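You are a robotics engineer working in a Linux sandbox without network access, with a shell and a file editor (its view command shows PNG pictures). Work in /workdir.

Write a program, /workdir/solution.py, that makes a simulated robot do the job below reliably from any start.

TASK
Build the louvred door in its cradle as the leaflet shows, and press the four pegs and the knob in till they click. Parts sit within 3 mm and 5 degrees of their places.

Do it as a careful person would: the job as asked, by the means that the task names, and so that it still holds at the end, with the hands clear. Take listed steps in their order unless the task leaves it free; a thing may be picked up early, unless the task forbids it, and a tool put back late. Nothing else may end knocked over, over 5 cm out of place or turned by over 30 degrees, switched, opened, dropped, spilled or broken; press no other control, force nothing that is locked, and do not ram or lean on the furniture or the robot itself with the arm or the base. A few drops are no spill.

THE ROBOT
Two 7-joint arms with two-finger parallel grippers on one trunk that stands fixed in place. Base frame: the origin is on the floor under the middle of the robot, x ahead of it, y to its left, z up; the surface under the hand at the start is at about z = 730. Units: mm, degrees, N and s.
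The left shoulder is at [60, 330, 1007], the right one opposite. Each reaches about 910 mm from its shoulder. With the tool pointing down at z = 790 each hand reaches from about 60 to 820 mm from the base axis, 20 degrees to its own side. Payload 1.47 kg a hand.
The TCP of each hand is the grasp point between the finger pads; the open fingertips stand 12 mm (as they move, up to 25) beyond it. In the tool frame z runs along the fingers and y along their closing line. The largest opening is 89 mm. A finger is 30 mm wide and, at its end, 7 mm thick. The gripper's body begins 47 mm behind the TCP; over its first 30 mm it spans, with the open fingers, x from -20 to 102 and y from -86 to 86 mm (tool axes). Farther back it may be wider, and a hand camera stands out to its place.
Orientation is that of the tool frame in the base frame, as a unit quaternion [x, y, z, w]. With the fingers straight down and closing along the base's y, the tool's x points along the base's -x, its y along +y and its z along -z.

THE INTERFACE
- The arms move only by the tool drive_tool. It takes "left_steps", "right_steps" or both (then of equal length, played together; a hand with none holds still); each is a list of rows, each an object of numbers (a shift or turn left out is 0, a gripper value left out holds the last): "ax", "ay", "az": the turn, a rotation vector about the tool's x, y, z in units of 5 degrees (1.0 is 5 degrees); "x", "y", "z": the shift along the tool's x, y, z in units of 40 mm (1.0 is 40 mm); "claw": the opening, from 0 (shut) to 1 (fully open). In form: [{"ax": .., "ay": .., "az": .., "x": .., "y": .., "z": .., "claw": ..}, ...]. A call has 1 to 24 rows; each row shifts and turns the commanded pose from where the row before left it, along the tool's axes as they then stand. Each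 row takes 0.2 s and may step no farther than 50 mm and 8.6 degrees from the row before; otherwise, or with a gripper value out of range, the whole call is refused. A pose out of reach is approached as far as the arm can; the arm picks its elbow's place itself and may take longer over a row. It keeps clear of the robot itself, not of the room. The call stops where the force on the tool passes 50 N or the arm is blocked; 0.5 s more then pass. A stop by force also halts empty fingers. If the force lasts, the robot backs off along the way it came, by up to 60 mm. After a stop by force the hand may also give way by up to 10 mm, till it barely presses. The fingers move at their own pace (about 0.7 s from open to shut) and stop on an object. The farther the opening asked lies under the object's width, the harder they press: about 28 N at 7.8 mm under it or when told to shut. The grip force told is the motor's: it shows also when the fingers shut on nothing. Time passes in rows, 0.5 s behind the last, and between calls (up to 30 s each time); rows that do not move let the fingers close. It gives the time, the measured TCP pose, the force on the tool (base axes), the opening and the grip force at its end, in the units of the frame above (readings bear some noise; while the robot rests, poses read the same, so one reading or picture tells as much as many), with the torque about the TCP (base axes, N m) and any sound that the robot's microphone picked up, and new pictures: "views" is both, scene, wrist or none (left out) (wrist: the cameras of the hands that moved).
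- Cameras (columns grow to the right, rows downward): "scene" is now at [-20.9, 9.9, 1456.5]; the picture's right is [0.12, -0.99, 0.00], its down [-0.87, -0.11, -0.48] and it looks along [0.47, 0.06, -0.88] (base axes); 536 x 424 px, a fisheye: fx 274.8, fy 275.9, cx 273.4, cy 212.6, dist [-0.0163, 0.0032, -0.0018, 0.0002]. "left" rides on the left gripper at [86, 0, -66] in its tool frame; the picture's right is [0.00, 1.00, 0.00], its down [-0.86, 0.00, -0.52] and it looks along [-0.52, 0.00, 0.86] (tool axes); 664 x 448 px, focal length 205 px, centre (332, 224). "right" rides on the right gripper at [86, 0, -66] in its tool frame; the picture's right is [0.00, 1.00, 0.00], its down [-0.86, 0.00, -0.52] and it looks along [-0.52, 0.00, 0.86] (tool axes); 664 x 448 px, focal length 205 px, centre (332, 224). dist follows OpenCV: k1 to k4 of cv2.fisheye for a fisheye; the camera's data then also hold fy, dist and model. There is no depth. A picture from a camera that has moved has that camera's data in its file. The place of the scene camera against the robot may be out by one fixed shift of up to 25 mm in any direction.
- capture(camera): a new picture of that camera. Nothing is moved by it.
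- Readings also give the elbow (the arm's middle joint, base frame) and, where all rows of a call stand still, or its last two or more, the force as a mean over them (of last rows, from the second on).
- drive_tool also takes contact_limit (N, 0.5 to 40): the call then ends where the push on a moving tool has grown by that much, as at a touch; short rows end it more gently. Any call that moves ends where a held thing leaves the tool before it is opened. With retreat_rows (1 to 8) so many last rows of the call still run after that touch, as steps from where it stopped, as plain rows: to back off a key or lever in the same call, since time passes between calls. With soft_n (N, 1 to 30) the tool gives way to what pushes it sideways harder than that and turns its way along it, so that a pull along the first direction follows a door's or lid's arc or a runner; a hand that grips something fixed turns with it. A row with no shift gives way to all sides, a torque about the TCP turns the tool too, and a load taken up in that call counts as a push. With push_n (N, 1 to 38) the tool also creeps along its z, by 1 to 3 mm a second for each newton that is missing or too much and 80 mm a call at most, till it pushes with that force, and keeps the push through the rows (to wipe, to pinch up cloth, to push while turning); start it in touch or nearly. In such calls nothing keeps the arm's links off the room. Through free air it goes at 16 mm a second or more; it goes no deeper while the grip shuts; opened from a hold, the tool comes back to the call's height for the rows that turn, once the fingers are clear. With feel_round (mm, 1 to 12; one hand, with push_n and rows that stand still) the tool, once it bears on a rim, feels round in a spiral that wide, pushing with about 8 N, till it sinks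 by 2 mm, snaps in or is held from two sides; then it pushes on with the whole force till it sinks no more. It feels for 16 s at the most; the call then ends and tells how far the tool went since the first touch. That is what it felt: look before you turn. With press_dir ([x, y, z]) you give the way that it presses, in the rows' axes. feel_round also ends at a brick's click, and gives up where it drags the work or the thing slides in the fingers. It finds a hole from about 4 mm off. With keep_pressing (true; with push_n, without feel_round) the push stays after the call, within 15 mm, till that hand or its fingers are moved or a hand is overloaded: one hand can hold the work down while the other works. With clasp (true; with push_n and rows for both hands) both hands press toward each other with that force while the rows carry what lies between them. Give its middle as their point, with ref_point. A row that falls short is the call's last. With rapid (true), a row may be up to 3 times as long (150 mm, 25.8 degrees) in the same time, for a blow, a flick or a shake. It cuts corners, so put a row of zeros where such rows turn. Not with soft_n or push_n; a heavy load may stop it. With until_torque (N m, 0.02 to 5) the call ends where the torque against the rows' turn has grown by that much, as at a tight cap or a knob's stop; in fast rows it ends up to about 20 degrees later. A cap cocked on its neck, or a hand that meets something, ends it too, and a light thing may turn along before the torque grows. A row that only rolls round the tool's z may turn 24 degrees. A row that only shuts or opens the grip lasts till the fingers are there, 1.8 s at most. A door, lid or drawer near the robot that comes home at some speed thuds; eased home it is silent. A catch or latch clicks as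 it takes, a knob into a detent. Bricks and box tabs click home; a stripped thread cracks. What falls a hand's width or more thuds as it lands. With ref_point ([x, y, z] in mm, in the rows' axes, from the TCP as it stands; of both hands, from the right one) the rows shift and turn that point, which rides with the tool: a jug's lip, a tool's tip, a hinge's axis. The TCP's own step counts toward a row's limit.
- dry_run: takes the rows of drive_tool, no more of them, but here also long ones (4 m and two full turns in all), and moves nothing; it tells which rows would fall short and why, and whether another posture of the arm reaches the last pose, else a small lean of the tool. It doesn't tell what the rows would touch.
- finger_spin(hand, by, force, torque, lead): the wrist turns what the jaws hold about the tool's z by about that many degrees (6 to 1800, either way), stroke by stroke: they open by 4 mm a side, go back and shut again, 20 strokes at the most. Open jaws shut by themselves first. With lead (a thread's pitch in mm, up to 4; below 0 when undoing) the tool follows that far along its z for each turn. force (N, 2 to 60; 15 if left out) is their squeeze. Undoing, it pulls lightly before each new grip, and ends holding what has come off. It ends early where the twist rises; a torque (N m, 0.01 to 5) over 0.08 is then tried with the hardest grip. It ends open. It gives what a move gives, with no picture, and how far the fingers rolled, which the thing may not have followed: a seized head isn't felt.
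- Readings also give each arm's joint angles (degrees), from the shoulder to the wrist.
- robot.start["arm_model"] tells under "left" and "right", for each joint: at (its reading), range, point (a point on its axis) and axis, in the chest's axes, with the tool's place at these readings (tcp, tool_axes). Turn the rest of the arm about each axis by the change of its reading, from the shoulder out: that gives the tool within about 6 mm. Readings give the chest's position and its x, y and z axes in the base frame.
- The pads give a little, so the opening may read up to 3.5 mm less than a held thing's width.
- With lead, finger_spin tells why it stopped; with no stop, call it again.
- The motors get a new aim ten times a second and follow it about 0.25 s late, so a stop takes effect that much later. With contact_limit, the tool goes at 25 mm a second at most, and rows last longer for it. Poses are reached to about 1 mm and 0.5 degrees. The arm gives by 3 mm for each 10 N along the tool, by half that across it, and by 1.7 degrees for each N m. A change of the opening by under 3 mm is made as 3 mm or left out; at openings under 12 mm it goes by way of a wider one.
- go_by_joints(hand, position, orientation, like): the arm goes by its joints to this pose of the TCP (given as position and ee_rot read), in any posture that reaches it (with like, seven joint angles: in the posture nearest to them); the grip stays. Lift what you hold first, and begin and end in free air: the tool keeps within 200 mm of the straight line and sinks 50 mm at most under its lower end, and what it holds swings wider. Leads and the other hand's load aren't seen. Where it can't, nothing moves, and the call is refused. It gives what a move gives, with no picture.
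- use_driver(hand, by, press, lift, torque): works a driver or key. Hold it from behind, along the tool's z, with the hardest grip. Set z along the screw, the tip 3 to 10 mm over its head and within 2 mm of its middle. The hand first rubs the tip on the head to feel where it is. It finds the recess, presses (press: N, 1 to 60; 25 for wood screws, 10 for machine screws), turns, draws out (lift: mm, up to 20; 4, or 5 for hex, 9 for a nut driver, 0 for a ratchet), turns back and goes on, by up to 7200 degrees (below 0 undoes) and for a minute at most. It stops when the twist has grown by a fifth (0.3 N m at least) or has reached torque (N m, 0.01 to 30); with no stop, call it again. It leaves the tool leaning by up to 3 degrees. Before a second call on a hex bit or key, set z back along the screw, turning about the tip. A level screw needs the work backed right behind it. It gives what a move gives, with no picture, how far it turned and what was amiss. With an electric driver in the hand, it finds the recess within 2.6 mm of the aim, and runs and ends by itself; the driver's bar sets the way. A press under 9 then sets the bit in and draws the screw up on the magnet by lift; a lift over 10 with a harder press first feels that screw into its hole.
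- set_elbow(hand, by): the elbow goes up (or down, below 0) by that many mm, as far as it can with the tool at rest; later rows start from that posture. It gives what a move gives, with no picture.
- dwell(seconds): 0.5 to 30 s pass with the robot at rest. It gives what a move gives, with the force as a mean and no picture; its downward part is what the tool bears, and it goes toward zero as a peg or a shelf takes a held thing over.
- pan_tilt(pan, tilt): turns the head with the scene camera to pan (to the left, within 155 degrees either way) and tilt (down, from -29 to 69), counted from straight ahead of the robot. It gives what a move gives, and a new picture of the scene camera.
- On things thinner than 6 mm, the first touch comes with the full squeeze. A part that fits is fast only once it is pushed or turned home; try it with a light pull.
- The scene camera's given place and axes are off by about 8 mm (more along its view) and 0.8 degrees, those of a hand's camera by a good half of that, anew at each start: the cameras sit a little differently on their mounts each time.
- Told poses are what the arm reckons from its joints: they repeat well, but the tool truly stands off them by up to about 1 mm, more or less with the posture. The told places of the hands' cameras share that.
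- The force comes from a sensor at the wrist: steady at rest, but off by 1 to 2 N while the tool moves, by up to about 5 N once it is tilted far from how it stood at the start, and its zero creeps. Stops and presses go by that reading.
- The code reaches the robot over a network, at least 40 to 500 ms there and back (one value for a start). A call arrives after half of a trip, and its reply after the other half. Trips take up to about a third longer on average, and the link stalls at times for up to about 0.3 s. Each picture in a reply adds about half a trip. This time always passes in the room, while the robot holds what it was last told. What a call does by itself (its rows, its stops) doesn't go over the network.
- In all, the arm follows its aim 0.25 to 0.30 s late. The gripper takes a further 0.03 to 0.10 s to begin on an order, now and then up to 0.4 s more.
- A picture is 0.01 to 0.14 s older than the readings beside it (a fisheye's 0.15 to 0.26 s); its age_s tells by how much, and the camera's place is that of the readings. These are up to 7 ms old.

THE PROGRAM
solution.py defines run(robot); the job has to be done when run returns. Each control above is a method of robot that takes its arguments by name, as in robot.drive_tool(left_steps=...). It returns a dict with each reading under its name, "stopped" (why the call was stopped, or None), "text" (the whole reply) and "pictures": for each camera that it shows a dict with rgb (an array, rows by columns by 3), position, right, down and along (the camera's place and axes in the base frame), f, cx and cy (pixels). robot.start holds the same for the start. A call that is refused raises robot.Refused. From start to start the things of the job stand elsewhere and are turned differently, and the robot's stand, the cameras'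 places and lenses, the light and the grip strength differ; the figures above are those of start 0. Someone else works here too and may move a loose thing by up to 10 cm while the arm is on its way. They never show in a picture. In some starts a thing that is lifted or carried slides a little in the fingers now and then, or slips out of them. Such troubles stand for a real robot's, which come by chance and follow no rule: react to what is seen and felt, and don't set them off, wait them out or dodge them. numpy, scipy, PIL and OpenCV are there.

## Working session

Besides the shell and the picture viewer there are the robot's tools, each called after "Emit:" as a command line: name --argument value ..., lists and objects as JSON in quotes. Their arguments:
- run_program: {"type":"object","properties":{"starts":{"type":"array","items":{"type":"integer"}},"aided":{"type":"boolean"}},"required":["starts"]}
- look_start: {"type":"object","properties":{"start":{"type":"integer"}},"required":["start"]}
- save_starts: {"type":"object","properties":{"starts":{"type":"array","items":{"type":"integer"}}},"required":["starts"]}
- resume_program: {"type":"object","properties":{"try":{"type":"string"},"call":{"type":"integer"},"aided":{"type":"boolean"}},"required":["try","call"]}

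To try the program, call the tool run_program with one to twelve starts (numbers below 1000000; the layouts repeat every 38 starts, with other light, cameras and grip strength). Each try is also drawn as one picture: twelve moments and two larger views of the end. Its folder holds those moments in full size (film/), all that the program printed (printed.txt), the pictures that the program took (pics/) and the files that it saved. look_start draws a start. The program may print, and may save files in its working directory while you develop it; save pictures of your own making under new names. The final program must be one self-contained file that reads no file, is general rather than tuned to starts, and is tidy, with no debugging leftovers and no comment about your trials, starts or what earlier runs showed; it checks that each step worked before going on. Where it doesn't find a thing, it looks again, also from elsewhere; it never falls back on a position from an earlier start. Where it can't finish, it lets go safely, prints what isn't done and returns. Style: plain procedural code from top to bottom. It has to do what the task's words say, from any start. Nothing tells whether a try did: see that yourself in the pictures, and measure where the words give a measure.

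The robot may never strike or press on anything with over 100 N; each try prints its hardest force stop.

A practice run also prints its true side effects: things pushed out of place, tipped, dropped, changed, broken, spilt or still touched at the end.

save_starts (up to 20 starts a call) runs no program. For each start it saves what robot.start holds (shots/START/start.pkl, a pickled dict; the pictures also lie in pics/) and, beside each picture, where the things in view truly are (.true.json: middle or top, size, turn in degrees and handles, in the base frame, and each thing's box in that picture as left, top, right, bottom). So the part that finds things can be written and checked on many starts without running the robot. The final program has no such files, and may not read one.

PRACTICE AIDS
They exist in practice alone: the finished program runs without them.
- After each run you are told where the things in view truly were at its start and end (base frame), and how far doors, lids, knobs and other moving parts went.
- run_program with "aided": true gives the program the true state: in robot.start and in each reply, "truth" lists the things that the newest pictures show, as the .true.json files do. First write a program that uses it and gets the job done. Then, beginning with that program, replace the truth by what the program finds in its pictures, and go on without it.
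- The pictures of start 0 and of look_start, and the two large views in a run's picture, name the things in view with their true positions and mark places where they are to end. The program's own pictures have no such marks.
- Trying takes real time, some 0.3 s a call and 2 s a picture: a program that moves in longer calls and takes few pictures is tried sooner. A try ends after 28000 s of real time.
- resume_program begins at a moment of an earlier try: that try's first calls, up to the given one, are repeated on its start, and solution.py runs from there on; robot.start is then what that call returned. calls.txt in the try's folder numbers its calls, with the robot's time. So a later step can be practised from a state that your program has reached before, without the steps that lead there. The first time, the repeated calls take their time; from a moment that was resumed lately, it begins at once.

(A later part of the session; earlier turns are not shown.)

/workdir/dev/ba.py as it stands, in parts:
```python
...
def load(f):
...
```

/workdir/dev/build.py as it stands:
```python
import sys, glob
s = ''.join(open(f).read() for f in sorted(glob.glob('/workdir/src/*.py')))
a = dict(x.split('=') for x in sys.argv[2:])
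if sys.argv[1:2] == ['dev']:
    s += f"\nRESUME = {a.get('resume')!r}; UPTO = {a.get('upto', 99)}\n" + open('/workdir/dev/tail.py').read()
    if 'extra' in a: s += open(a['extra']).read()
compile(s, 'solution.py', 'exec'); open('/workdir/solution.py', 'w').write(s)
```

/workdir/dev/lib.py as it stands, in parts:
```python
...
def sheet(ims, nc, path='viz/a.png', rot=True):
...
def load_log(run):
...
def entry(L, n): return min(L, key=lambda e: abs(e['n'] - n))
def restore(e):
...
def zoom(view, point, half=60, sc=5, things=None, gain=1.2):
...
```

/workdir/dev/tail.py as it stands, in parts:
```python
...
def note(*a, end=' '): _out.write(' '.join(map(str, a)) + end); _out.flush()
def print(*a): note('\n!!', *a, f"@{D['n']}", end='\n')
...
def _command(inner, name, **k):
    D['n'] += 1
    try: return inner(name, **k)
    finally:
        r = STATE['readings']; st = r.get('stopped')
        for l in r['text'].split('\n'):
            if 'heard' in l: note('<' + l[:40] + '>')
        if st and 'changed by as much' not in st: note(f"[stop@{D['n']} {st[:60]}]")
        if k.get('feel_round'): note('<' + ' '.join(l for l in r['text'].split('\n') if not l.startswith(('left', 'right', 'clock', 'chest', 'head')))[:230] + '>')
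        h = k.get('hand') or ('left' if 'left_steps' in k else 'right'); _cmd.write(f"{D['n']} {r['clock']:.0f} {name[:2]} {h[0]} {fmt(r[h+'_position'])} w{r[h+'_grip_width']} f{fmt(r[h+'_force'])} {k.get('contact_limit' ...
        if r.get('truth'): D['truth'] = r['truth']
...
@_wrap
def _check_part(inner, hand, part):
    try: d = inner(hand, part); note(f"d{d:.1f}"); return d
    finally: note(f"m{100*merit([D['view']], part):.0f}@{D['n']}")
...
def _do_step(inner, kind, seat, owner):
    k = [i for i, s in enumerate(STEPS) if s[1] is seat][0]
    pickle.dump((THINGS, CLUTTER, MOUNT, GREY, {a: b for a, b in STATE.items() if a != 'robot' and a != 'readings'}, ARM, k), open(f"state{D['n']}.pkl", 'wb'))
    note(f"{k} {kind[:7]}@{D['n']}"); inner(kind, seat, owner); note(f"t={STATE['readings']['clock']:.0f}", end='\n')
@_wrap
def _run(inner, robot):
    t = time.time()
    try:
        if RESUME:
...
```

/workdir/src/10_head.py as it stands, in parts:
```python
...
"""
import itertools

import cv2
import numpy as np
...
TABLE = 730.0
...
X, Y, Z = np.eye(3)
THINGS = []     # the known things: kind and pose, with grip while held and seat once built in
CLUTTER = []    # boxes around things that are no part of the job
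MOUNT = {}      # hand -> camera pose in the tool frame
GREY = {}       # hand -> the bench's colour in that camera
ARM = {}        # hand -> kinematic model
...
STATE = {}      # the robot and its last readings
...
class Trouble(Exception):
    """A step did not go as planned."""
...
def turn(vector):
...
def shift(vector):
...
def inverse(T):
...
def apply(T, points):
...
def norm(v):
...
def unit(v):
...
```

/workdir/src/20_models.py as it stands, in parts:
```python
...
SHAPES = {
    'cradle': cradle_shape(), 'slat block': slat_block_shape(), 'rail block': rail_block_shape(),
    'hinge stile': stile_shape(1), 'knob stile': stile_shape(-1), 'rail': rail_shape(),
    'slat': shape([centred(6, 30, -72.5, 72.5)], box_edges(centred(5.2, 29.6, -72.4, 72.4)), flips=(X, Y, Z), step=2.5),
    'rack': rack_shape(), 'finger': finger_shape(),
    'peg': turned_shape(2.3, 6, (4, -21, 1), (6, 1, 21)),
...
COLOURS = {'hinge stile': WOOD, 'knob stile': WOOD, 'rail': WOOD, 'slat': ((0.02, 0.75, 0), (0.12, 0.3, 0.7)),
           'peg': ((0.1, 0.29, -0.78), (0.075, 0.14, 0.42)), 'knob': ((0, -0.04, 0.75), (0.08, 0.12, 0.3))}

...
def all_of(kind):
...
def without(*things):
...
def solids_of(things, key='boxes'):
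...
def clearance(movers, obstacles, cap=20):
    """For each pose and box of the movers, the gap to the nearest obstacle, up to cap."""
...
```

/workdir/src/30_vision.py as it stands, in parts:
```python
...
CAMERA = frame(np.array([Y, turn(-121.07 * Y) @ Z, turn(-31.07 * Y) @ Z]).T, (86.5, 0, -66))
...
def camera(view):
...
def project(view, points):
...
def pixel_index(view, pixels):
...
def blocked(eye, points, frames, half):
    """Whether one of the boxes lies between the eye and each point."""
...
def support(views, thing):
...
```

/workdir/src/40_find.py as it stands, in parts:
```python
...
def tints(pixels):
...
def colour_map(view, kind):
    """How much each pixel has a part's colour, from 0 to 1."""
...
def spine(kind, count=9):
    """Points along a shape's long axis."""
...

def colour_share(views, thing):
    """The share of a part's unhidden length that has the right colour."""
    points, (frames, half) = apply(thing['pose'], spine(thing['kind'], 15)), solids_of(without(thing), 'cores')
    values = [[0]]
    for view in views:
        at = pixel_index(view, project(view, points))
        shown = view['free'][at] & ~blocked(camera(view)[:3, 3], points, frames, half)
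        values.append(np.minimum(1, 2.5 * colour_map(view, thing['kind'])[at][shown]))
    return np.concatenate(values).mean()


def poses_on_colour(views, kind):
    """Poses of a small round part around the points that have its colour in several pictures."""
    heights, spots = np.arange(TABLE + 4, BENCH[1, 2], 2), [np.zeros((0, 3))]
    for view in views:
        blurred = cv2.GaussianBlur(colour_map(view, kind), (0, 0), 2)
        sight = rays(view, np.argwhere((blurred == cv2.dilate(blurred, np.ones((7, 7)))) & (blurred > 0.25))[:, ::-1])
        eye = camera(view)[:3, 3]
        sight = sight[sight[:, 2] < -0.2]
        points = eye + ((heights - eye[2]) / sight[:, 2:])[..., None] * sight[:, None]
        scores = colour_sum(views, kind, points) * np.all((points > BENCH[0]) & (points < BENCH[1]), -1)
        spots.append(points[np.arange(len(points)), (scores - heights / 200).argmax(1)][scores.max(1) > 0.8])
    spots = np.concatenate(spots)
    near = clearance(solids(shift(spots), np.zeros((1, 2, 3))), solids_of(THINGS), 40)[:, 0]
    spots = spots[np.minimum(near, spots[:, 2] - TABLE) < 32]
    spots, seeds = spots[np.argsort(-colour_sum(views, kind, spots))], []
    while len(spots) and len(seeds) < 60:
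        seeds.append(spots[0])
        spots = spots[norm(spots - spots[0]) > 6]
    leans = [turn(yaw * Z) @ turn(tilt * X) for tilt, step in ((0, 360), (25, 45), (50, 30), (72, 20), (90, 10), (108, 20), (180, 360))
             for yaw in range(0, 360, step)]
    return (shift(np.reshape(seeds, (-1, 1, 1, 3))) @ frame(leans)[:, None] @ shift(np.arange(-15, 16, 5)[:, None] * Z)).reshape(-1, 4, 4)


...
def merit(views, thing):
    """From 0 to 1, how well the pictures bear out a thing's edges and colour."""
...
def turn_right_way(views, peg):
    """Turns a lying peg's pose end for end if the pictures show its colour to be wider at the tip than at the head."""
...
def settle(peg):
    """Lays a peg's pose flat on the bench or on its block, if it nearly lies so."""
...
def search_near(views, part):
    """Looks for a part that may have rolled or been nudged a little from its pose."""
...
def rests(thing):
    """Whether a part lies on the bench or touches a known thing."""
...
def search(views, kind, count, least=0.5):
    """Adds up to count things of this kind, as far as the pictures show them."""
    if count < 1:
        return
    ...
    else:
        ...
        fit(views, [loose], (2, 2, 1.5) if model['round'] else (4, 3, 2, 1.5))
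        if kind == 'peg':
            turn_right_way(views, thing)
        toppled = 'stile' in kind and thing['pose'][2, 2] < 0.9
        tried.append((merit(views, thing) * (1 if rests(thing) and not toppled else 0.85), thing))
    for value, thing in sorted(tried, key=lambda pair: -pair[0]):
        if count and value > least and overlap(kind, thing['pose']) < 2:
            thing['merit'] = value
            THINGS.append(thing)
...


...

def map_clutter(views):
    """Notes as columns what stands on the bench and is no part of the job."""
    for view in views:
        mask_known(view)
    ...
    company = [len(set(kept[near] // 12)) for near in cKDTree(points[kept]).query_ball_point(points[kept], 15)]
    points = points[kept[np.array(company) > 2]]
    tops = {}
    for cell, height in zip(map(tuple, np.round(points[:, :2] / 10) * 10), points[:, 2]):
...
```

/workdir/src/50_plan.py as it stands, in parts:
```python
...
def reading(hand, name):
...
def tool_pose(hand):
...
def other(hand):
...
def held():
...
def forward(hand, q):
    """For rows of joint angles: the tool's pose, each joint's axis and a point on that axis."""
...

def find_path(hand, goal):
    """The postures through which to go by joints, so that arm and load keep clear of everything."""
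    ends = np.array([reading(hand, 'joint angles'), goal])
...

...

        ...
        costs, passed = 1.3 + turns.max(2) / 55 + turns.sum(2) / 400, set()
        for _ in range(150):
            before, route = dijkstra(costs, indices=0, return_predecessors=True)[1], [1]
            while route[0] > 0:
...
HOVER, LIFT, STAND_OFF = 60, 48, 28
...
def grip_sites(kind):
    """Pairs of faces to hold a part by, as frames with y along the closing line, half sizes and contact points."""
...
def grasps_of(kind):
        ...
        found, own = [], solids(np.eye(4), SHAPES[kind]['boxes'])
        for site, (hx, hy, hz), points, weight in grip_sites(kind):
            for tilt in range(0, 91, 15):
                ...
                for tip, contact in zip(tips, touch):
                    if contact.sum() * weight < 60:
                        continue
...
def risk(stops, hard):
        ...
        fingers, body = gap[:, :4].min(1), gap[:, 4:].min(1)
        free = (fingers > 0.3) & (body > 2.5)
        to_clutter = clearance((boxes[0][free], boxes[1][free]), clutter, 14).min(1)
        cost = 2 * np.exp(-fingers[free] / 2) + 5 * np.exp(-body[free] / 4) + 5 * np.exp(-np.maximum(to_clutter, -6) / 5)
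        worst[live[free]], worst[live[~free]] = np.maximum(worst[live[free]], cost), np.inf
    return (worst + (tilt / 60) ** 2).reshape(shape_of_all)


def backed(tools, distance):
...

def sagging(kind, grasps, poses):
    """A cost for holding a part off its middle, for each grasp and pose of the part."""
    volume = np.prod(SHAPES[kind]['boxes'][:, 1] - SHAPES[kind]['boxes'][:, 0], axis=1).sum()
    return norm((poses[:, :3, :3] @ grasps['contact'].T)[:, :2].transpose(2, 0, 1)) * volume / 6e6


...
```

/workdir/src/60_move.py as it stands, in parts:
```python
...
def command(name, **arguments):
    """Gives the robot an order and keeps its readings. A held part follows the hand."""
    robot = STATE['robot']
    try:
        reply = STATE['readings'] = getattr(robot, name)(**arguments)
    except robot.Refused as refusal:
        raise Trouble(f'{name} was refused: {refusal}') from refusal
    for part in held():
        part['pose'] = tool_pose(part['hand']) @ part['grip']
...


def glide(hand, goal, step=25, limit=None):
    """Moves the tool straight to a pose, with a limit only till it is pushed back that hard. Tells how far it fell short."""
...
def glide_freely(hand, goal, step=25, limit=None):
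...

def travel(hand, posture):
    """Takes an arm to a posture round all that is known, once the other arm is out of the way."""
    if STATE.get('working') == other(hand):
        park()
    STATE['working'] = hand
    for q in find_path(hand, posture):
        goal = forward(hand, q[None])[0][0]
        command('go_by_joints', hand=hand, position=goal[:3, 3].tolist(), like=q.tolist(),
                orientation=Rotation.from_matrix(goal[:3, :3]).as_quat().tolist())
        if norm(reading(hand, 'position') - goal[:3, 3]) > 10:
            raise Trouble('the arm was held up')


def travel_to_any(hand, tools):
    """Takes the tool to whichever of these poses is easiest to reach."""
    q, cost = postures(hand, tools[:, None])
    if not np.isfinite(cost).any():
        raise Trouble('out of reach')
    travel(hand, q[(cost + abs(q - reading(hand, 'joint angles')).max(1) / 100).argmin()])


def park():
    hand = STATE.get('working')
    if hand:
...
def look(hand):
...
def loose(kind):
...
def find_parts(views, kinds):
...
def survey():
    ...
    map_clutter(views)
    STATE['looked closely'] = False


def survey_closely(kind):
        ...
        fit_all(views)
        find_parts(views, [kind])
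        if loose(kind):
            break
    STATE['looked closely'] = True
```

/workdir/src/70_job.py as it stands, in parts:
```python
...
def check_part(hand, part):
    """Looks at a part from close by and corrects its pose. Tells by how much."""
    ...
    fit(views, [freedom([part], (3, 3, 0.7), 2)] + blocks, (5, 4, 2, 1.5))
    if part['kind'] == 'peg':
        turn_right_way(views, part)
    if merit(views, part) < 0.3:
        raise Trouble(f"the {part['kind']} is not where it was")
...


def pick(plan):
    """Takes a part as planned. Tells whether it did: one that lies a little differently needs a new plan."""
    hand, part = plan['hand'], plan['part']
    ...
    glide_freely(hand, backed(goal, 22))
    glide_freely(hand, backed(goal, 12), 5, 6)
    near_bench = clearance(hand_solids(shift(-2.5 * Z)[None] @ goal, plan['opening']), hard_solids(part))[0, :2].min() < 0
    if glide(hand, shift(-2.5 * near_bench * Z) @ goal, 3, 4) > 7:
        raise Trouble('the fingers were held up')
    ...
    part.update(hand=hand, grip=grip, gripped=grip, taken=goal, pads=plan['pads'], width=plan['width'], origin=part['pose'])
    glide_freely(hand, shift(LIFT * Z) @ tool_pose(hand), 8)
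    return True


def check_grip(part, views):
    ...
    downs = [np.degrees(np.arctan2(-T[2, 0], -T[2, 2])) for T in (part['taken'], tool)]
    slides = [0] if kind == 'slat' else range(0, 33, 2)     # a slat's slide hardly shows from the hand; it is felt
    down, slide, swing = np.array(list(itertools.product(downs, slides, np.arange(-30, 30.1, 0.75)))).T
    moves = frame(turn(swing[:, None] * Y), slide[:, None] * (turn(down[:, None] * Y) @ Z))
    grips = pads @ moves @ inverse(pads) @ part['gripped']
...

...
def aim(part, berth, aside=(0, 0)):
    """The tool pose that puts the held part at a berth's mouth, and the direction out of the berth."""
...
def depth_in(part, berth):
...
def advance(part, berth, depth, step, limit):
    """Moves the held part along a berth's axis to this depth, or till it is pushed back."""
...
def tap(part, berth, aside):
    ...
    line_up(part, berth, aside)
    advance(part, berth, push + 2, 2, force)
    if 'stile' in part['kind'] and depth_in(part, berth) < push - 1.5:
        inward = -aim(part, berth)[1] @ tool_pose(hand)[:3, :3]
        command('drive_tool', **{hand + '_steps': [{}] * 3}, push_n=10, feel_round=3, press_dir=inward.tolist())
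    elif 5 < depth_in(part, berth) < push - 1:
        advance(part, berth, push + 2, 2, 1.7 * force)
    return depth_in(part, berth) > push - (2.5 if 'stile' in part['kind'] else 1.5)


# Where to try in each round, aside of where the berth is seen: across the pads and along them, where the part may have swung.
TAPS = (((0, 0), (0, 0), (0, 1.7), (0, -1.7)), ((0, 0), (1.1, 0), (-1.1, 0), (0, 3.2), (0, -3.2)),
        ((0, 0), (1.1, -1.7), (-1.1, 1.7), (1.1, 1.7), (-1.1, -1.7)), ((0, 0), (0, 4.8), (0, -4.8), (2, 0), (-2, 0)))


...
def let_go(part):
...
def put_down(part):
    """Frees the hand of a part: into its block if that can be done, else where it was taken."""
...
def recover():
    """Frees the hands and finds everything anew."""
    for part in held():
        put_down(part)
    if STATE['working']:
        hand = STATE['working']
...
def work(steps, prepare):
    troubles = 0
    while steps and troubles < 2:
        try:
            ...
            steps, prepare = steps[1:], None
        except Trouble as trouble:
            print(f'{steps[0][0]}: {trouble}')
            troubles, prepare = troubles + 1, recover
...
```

View /workdir/viz/a.png

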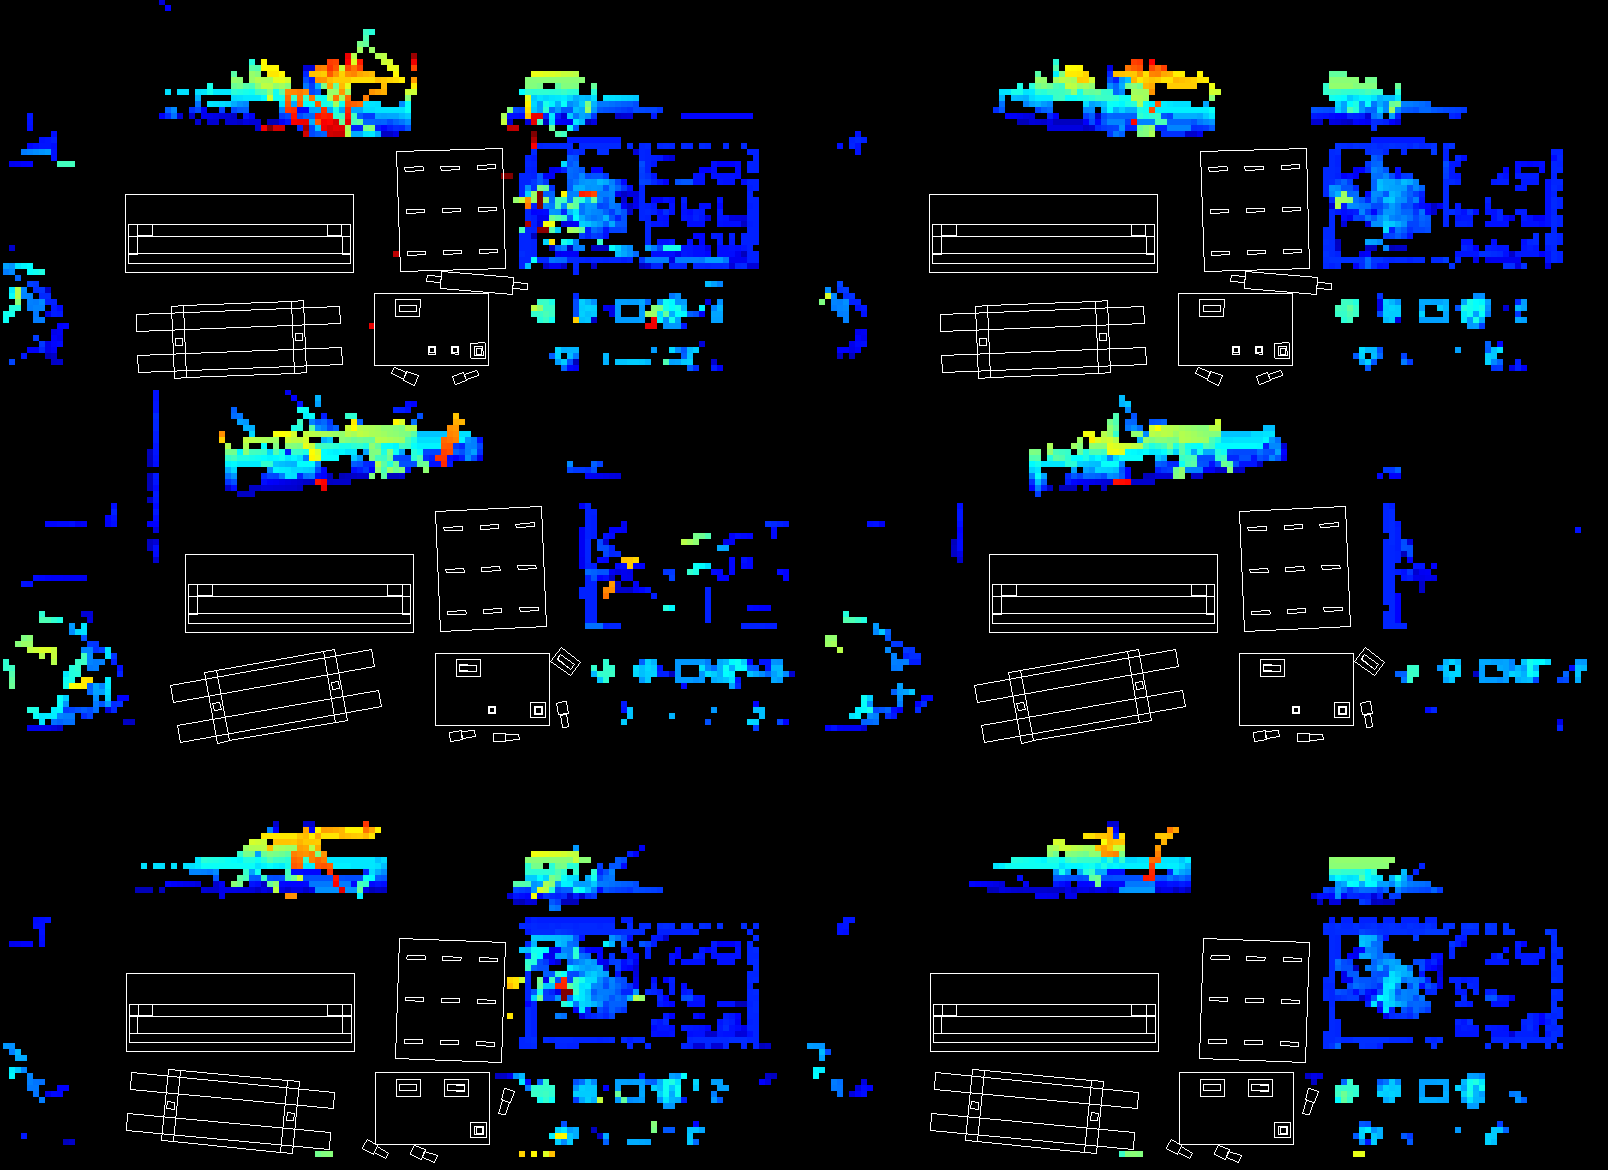

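```bash
cd /workdir && python - <<'E'
p='src/40_find.py'; s=open(p).read()
s=s.replace("    points = points[kept[np.array(company) > 2]]\n","    points = points[kept[(np.array(company) > 2) | (points[kept, 2] < TABLE + 100) & (to_known[kept].min(1) > 19)]]\n")
s=s.replace("""            turn_right_way(views, thing)
        toppled""","""            turn_right_way(views, thing)
            settle(thing)
        toppled""")
s=s.replace("""        if kind == 'peg':
            turn_right_way(views, thing)
            settle(thing)
        toppled = 'stile' in kind and thing['pose'][2, 2] < 0.9
        tried.append((merit(views, thing) * (1 if rests(thing) and not toppled else 0.85), thing))
""","""        if kind == 'peg':
            turn_right_way(views, thing)
        toppled = 'stile' in kind and thing['pose'][2, 2] < 0.9
        tried.append((merit(views, thing) * (1 if rests(thing) and not toppled else 0.85), thing))
        if kind == 'peg':
            settle(thing)
""")
open(p,'w').write(s)

p='src/50_plan.py'; s=open(p).read()
s=s.replace("""        free = (fingers > 0.3) & (body > 2.5)
        to_clutter = clearance((boxes[0][free], boxes[1][free]), clutter, 14).min(1)
        cost = 2 * np.exp(-fingers[free] / 2) + 5 * np.exp(-body[free] / 4) + 5 * np.exp(-np.maximum(to_clutter, -6) / 5)
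""","""        free = (fingers > -1) & (body > -1)
        fingers, body, to_clutter = fingers[free], body[free], clearance((boxes[0][free], boxes[1][free]), clutter, 20).min(1)
        cost = 2 * np.exp(-fingers / 2) + 5 * np.exp(-body / 4) + 20 * ((fingers < 0.3) | (body < 2.5))
        cost += 20 * np.exp(-np.maximum(to_clutter, -6) / 5)
""")
open(p,'w').write(s)

p='src/60_move.py'; s=open(p).read()
s=s.replace("""    map_clutter(views)
    STATE['looked closely'] = False
""","""    map_clutter(views)
    STATE.update(views=views, close_views=[])
""")
s=s.replace("""        find_parts(views, [kind])
        if loose(kind):
            break
    STATE['looked closely'] = True""","""        find_parts(views, [kind])
        STATE['close_views'] += views
        if loose(kind):
            break""")
s=s.replace("    STATE.update(views=views, close_views=[])\n","    STATE['looked closely'] = False\n").replace("""        STATE['close_views'] += views
        if loose(kind):
            break""","""        if loose(kind):
            break
    STATE['looked closely'] = True""")
a=s.index("def travel(hand"); b=s.index("def travel_to_any")
s=s[:a]+'''def travel(hand, posture):
    """Takes an arm to a posture round all that is known, once the other arm is out of the way."""
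    if STATE.get('working') == other(hand):
        park()
    STATE['working'], refused = hand, []
    route = list(find_path(hand, posture, refused))
    while route:
        q = route.pop(0)
        goal = forward(hand, q[None])[0][0]
        try:
            command('go_by_joints', hand=hand, position=goal[:3, 3].tolist(), like=q.tolist(),
                    orientation=Rotation.from_matrix(goal[:3, :3]).as_quat().tolist())
        except STATE['robot'].Refused as refusal:
            refused.append(np.array([reading(hand, 'joint angles'), q]))
            if len(refused) > 4:
                raise Trouble('the arm found no way') from refusal
            route = list(find_path(hand, posture, refused))
            continue
        if norm(reading(hand, 'position') - goal[:3, 3]) > 10:
            raise Trouble('the arm was held up')


'''+s[b:]
s=s.replace("""    robot = STATE['robot']
    try:
        reply = STATE['readings'] = getattr(robot, name)(**arguments)
    except robot.Refused as refusal:
        raise Trouble(f'{name} was refused: {refusal}') from refusal
""","""    reply = STATE['readings'] = getattr(STATE['robot'], name)(**arguments)
""")
s=s.replace("""                travel_to_any(hand, tools)
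                views.append(look(hand))
                break
""","""                with suppress(Trouble):
                    travel_to_any(hand, tools)
                    views.append(look(hand))
                    break
""")
open(p,'w').write(s)
p='src/10_head.py'; s=open(p).read()
s=s.replace("import itertools\n","import itertools\nfrom contextlib import suppress\n"); open(p,'w').write(s)

p='src/50_plan.py'; s=open(p).read()
s=s.replace('''def find_path(hand, goal):
    """The postures through which to go by joints, so that arm and load keep clear of everything."""''','''def find_path(hand, goal, refused):
    """The postures through which to go by joints, so that arm and load keep clear of everything, but for refused legs."""''')
s=s.replace("""        for _ in range(150):
            before, route""","""        for start, end in refused:
            costs[np.ix_(abs(nodes - start).max(1) < 5, abs(nodes - end).max(1) < 5)] = np.inf
        for _ in range(150):
            before, route""")
open(p,'w').write(s)

p='src/70_job.py'; s=open(p).read()
s=s.replace("""    if part['kind'] == 'peg':
        turn_right_way(views, part)
    if merit""","""    if part['kind'] == 'peg' or merit(views, part) < 0.45:
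        search_near(views, part)
    if part['kind'] == 'peg':
        turn_right_way(views, part)
        settle(part)
    if merit""")
s=s.replace("""    glide_freely(hand, backed(goal, 12), 5, 6)
    near_bench""","""    glide_freely(hand, backed(goal, 12), 5, 6)
    unloaded = reading(hand, 'force')[2]
    near_bench""")
s=s.replace("""    glide_freely(hand, shift(LIFT * Z) @ tool_pose(hand), 8)
    return True
""","""    return lift(part, unloaded)
""")
s=s.replace('''def pick(plan):
    """Takes a part as planned. Tells whether it did: one that lies a little differently needs a new plan."""''','''def lift(part, unloaded):
    """Draws a gripped part up. One that jams in its block and takes that along is put back. Tells whether it came free."""
    hand, start = part['hand'], tool_pose(part['hand'])
    for height in (12, 26, LIFT):
        glide_freely(hand, shift(height * Z) @ start, 7)
        if unloaded - reading(hand, 'force')[2] > 1.8 + weight(part['kind']):
            glide(hand, start, 4, 8)
            let_go(part)
            part['pose'] = part['origin']
            return False
    return True


def pick(plan):
    """Takes a part as planned. Tells whether it did: one that lies a little differently needs a new plan."""''')
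s=s.replace("""    slides = [0] if kind == 'slat' else range(0, 33, 2)     # a slat's slide hardly shows from the hand; it is felt
    down, slide, swing = np.array(list(itertools.product(downs, slides, np.arange(-30, 30.1, 0.75)))).T
""","""    down, slide, swing = np.array(list(itertools.product(downs, range(0, 33, 2), np.arange(-30, 30.1, 0.75)))).T
    hidden = (kind == 'slat') | SHAPES[kind]['round'] & (norm(np.cross(turn(down[:, None] * Y) @ Z, unit(part['pads'] - CAMERA[:3, 3]))) < 0.5)
    down, slide, swing = (values[~hidden | (slide == 0)] for values in (down, slide, swing))
""")
a=s.index("    advance(part, berth, push + 2, 2, force)"); b=s.index("# Where to try in each round")
s=s[:a]+'''    advance(part, berth, push + 2, 2, force)
    if 'stile' in part['kind'] and depth_in(part, berth) < push - 1.5:
        inward = -aim(part, berth)[1] @ tool_pose(hand)[:3, :3]
        command('drive_tool', **{hand + '_steps': [{}] * 3}, push_n=10, feel_round=3, press_dir=inward.tolist())
        return depth_in(part, berth) > push - 2.5
    before = 1.5
    while before + 0.6 < depth_in(part, berth) < push - 1:
        before = depth_in(part, berth)
        advance(part, berth, push + 2, 2, force * (1.7 if before > 5 else 1.2))
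    return depth_in(part, berth) > push - 1.5


'''+s[b:]
s=s.replace("""        for part in held():
            put_down(part)
    park()""","""    with suppress(Trouble):
        for part in held():
            put_down(part)
        park()""")
s=s.replace("except Trouble as trouble:\n            print","except (Trouble, STATE['robot'].Refused) as trouble:\n            print").replace("troubles < 2","troubles < 3")
open(p,'w').write(s)

p='src/50_plan.py'; s=open(p).read()
s=s.replace('''def sagging(kind, grasps, poses):''','''def weight(kind):
    return 6e-6 * np.prod(SHAPES[kind]['boxes'][:, 1] - SHAPES[kind]['boxes'][:, 0], axis=1).sum()


def sagging(kind, grasps, poses):''').replace("""    volume = np.prod(SHAPES[kind]['boxes'][:, 1] - SHAPES[kind]['boxes'][:, 0], axis=1).sum()
    return norm((poses[:, :3, :3] @ grasps['contact'].T)[:, :2].transpose(2, 0, 1)) * volume / 6e6""","""    return norm((poses[:, :3, :3] @ grasps['contact'].T)[:, :2].transpose(2, 0, 1)) * weight(kind) / 36""")
s=s.replace("for site, (hx, hy, hz), points, weight in grip_sites(kind)","for site, (hx, hy, hz), points, area in grip_sites(kind)").replace("contact.sum() * weight","contact.sum() * area")
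open(p,'w').write(s)
p='dev/tail.py'; s=open(p).read()
s=s.replace("""    note(f"{k} {kind[:7]}@{D['n']}"); inner(kind, seat, owner); note""","""    note(f"{k} {kind[:7]}@{D['n']}")
    try: inner(kind, seat, owner)
    except Trouble:
        pickle.dump((THINGS, CLUTTER, MOUNT, GREY, {a: b for a, b in STATE.items() if a != 'robot' and a != 'readings'}, ARM, k), open(f"state{D['n']}t.pkl", 'wb')); raise
    note""")
s=s.replace("""    try: return inner(name, **k)
    finally:""","""    try: return inner(name, **k)
    except STATE['robot'].Refused as e: note(f"[refused@{D['n']} {str(e)[:30]}]"); raise
    finally:""")
s=s.replace("""        if st and 'changed by as much' not in st:""","""        if st and 'changed by as much' not in st and not k.get('feel_round'):""").replace("""note('<' + ' '.join(l for l in r['text'].split('\\n') if not l.startswith(('left', 'right', 'clock', 'chest', 'head')))[:230] + '>')""","note('<feel ' + (st or '')[30:60] + '>')")
s=s.replace("@_wrap\ndef _check_part","""@_wrap
def _lift(inner, part, unloaded):
    r = inner(part, unloaded)
    if not r: note('JAM')
    return r
@_wrap
def _check_part""")
open(p,'w').write(s)
E
grep -n "weight" src/20_models.py src/30_vision.py src/40_find.py | cut -c1-60 | head -20
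cat > dev/g4.py <<'E'
# python dev/g4.py RUN n n RUN n : replays check_part
exec(open('dev/lib.py').read())
ims=[]
for n in sys.argv[1:]:
    if 'start' in n: L=load_log(n); continue
    e=entry(L,int(n)); v=restore(e); kind=e['tag'].split(' ',1)[-1]
    p=sorted(all_of(kind),key=lambda t:norm(t['pose'][:3,3]-apply(v['tool'],75*Z[None])[0]))[0]; t=time.time()
    try: d=check_part(e['hand'],p)
    except Trouble as x: d=-1
    print(e['n'], round(float(d),1), round(float(merit([v],p)),2), round(float(support([v],p)),2), p['pose'][:3,3].round(1), f'{time.time()-t:.1f}s'); ims.append(zoom(v,p['pose'][:3,3],30,4,None))
sheet(ims,7)
E
python dev/g4.py 032_start0 494 659 740 032_start3 531 032_start4 643 664 699
```

```text
src/20_models.py:49:    weights = 1 / (0.1 + 0.02 * counts *
src/20_models.py:55:    return dict(boxes=boxes, edges=edges
src/30_vision.py:91:    """Looks across each sample for the 
src/30_vision.py:137:                points, across, offset,
src/30_vision.py:149:                blocks.append((columns,
src/30_vision.py:153:            for columns, jacobian, offs
src/30_vision.py:154:                robust = weight / (1 + 
src/30_vision.py:180:            weight = model['weight'][ch
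src/30_vision.py:181:            hits += np.sum(weight * np.
src/30_vision.py:182:            total += weight.sum()
src/40_find.py:34:    total, back, weight = np.zeros(len(pos
src/40_find.py:38:        total += np.bincount(which, weight
src/40_find.py:39:    return total / weight.sum()
494 4.9 0.7 0.87 [358.8 -61.9 766. ] 0.3s
659 8.9 0.3 0.84 [ 353.4 -121.5  766. ] 0.2s
740 43.0 0.36 0.52 [353.9 -65.5 766. ] 0.2s
531 1.8 0.31 0.82 [ 304.4 -110.9  766. ] 0.2s
643 46.1 0.49 0.56 [ 313.8 -132.2  736. ] 0.3s
664 44.6 0.79 0.85 [303.4 -32.9 766. ] 0.2s
699 42.3 0.5 0.52 [231.    1.9 736. ] 0.2s
```

View /workdir/viz/a.png

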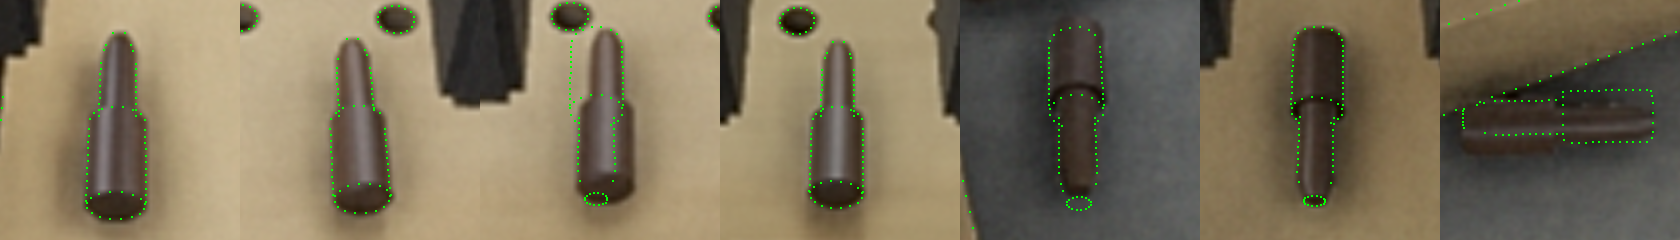

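```bash
cd /workdir && cat > dev/g5.py <<'E'
exec(open('dev/lib.py').read())
cases=[]
for d in sorted(glob.glob('runs/03[012]*'))+glob.glob('runs/029*'):
    for e in load_log(d[5:]):
        if e['tag']!='pick peg': continue
        v=restore(e); p=sorted(all_of('peg'),key=lambda t:norm(t['pose'][:3,3]-apply(v['tool'],75*Z[None])[0]))[0]
        if abs(p['pose'][2,2])>0.5: continue
        cases.append((d[5:],e))
        m=merit; merit=support
        try: check_part(e['hand'],p)
        except Trouble: pass
        merit=m
        side=unit(np.cross(apply(inverse(p['pose']),camera(v)[None,:3,3])[0],Z))
        out=[]
        for r in (-0.6,0,0.6):
            pts=apply(p['pose'],np.array([z*Z+r*(6 if z>1 else 4)*side for z in range(-14,18,2)])); out.append(np.median(tints(v['image'][pixel_index(v,project(v,pts))])-GREY[v['hand']],0))
        if len(cases)%2: print(d[5:],e['n'],f"s{support([v],p):.2f} c{colour_share([v],p):.2f}",*[o.round(2) for o in out])
pickle.dump(cases,open('dev/pegcases.pkl','wb'))
E
python dev/g5.py
```

```text
030_start1 455 s0.68 c0.81 [ 0.09  0.3  -0.93] [ 0.11  0.26 -0.84] [ 0.12  0.31 -1.26]
030_start1 481 s0.74 c0.85 [ 0.07  0.32 -0.84] [ 0.11  0.29 -0.79] [ 0.1   0.32 -1.14]
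030_start1 507 s0.72 c0.86 [ 0.11  0.32 -0.89] [ 0.11  0.3  -0.82] [ 0.04  0.33 -1.12]
031_start1 573 s0.67 c0.50 [ 0.11  0.09 -0.52] [ 0.12  0.07 -0.38] [ 0.07  0.47 -1.2 ]
031_start1 626 s0.81 c0.93 [ 0.1   0.25 -0.8 ] [ 0.1   0.31 -0.86] [ 0.05  0.44 -1.03]
032_start0 494 s0.87 c0.66 [ 0.11  0.06 -0.01] [ 0.15  0.2  -0.34] [ 0.09  0.28 -0.23]
032_start0 604 s0.77 c0.81 [ 0.11  0.12 -0.06] [ 0.14  0.35 -0.42] [ 0.08  0.39 -0.25]
032_start0 659 s0.84 c0.13 [ 0.08  0.4  -0.25] [0.1  0.05 0.21] [ 0.08  0.27 -0.27]
032_start0 740 s0.81 c0.17 [ 0.1  0.3 -0.3] [0.09 0.03 0.19] [ 0.07  0.37 -0.39]
032_start3 450 s0.57 c0.79 [ 0.02  0.42 -1.42] [ 0.06  0.47 -1.02] [ 0.09  0.45 -0.55]
032_start3 510 s0.32 c0.91 [ 0.06  0.33 -0.99] [ 0.1   0.43 -0.79] [ 0.1   0.45 -0.74]
032_start4 451 s0.72 c0.87 [ 0.12  0.29 -0.37] [ 0.08  0.4  -0.44] [ 0.08  0.41 -0.71]
032_start4 564 s0.86 c0.73 [ 0.1   0.12 -0.39] [ 0.12  0.16 -0.27] [0.1  0.14 0.02]
032_start4 664 s0.85 c0.86 [ 0.09  0.41 -0.79] [ 0.1   0.39 -0.6 ] [ 0.08  0.31 -0.33]
032_start4 699 s0.52 c0.90 [ 0.11  0.18 -0.33] [ 0.11  0.3  -0.64] [ 0.06  0.19 -0.58]
029_start1 455 s0.69 c0.88 [ 0.1   0.32 -0.81] [ 0.11  0.27 -0.77] [ 0.08  0.31 -1.14]
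029_start1 481 s0.66 c0.91 [ 0.1   0.32 -0.69] [ 0.11  0.27 -0.65] [ 0.07  0.27 -1.1 ]
029_start1 507 s0.73 c0.93 [ 0.11  0.32 -0.71] [ 0.12  0.25 -0.73] [ 0.05  0.3  -1.17]
029_start1 605 s0.77 c0.64 [ 0.1   0.08 -0.53] [ 0.11  0.07 -0.59] [ 0.02  0.41 -1.09]
029_start1 631 s0.81 c0.65 [ 0.09  0.06 -0.4 ] [ 0.11  0.09 -0.5 ] [ 0.05  0.42 -0.97]
029_start1 657 s0.75 c0.57 [ 0.08  0.12 -0.34] [ 0.1   0.1  -0.35] [ 0.06  0.37 -0.97]
```

```bash
cd /workdir && python - <<'E'
p='src/40_find.py'; s=open(p).read()
a=s.index("def colour_share"); b=s.index("def poses_on_colour")
s=s[:a]+'''def colour_share(views, thing):
    """The share of a part's unhidden length that has the right colour, at its middle or beside a sheen on it."""
    points = apply(thing['pose'], spine(thing['kind'], 15) + 2.5 * np.array([0 * X, X, Y, -X, -Y])[:, None])
    values, (frames, half) = [[0]], solids_of(without(thing), 'cores')
    for view in views:
        at = pixel_index(view, project(view, points))
        shown = view['free'][at][0] & ~blocked(camera(view)[:3, 3], points[0], frames, half)
        values.append(np.minimum(1, 2 * colour_map(view, thing['kind'])[at].max(0)[shown]))
    return np.concatenate(values).mean()


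'''+s[b:]
open(p,'w').write(s)
p='src/20_models.py'; s=open(p).read()
s=s.replace("'peg': ((0.1, 0.29, -0.78), (0.075, 0.14, 0.42))","'peg': ((0.1, 0.29, -0.7), (0.07, 0.15, 0.45))"); open(p,'w').write(s)
p='src/70_job.py'; s=open(p).read()
s=s.replace("""        turn_right_way(views, part)
        settle(part)""","""        settle(part)"""); open(p,'w').write(s)
E
cat > dev/g6.py <<'E'
exec(open('dev/lib.py').read())
ims=[]; out=[]
for run,e in pickle.load(open('dev/pegcases.pkl','rb')):
    if run[:3] in ('029','030') and e['n'] not in (455,507,573,605,657): continue
    v=restore(e); p=sorted(all_of('peg'),key=lambda t:norm(t['pose'][:3,3]-apply(v['tool'],75*Z[None])[0]))[0]
    try: d=check_part(e['hand'],p)
    except Trouble as x: d=-1
    out.append(f"{e['n']}:d{d:.0f}m{100*merit([v],p):.0f}"); ims.append(zoom(v,p['pose'][:3,3],30,3,None))
print(*out); sheet(ims,9)
E
python dev/g6.py
```

```text
455:d2m65 507:d2m69 573:d1m63 573:d1m58 604:d1m75 626:d1m78 474:d2m42 494:d5m82 584:d3m34 604:d1m72 638:d3m57 659:d9m73 717:d2m62 740:d5m73 417:d2m76 450:d1m55 475:d0m77 510:d3m31 531:d2m75 451:d5m70 544:d2m56 564:d1m80 643:d46m54 664:d45m82 667:d4m81 699:d3m37 455:d2m67 507:d2m70 605:d1m73 657:d3m72
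```

View /workdir/viz/a.png

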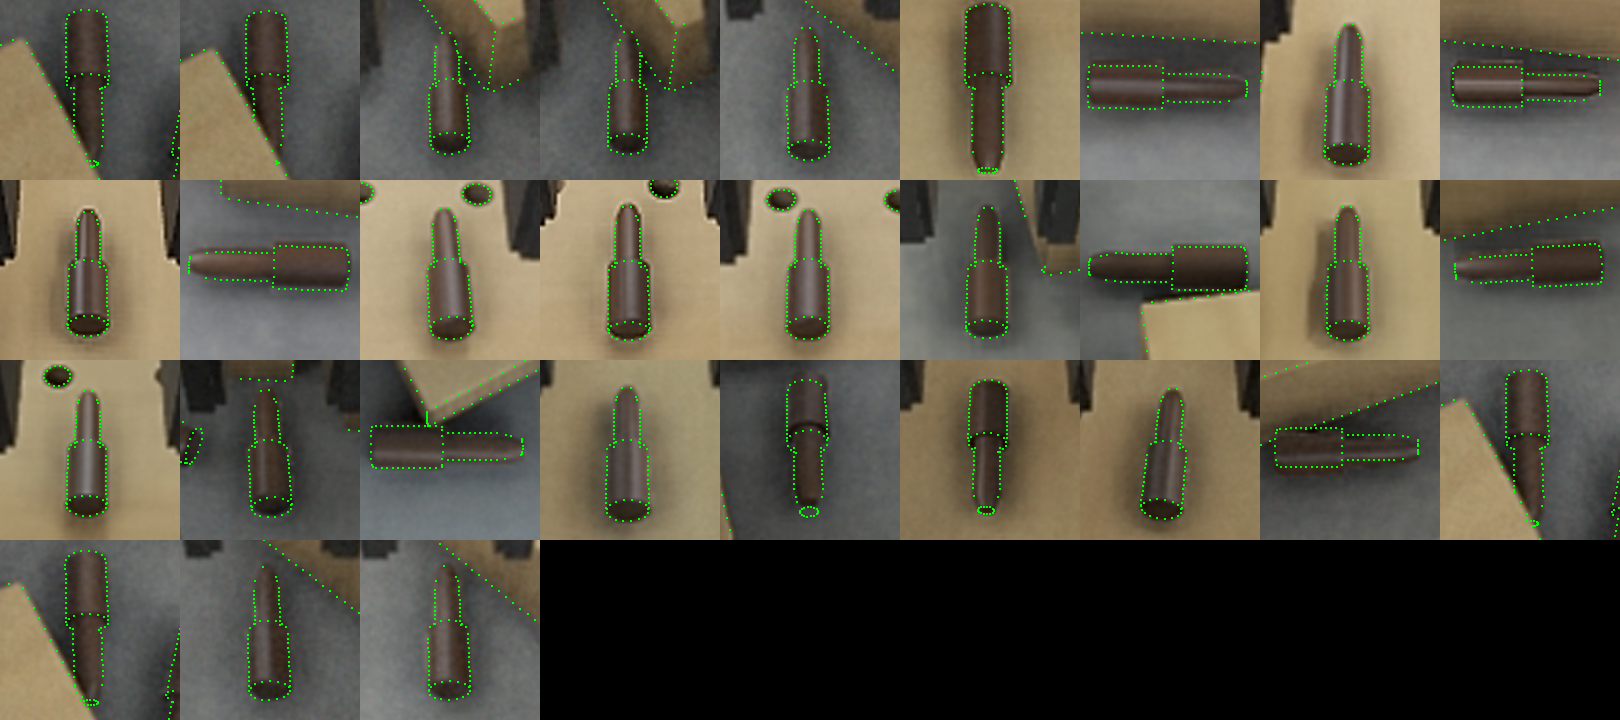

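```bash
cd /workdir && sed -i "s/    if merit(views, part) < 0.3:/    if merit(views, part) < 0.25:/" src/70_job.py && python dev/build.py dev && sed -i 's/ m\[0-3\]?\\d@| p-?(\[2-9\]|\\d\\d)\\.|/ m[0-3]?\\d@| p([6-9]|\\d\\d)\\.|JAM|refused|/' dev/r.py && grep -c JAM dev/r.py
```

```text
1
```

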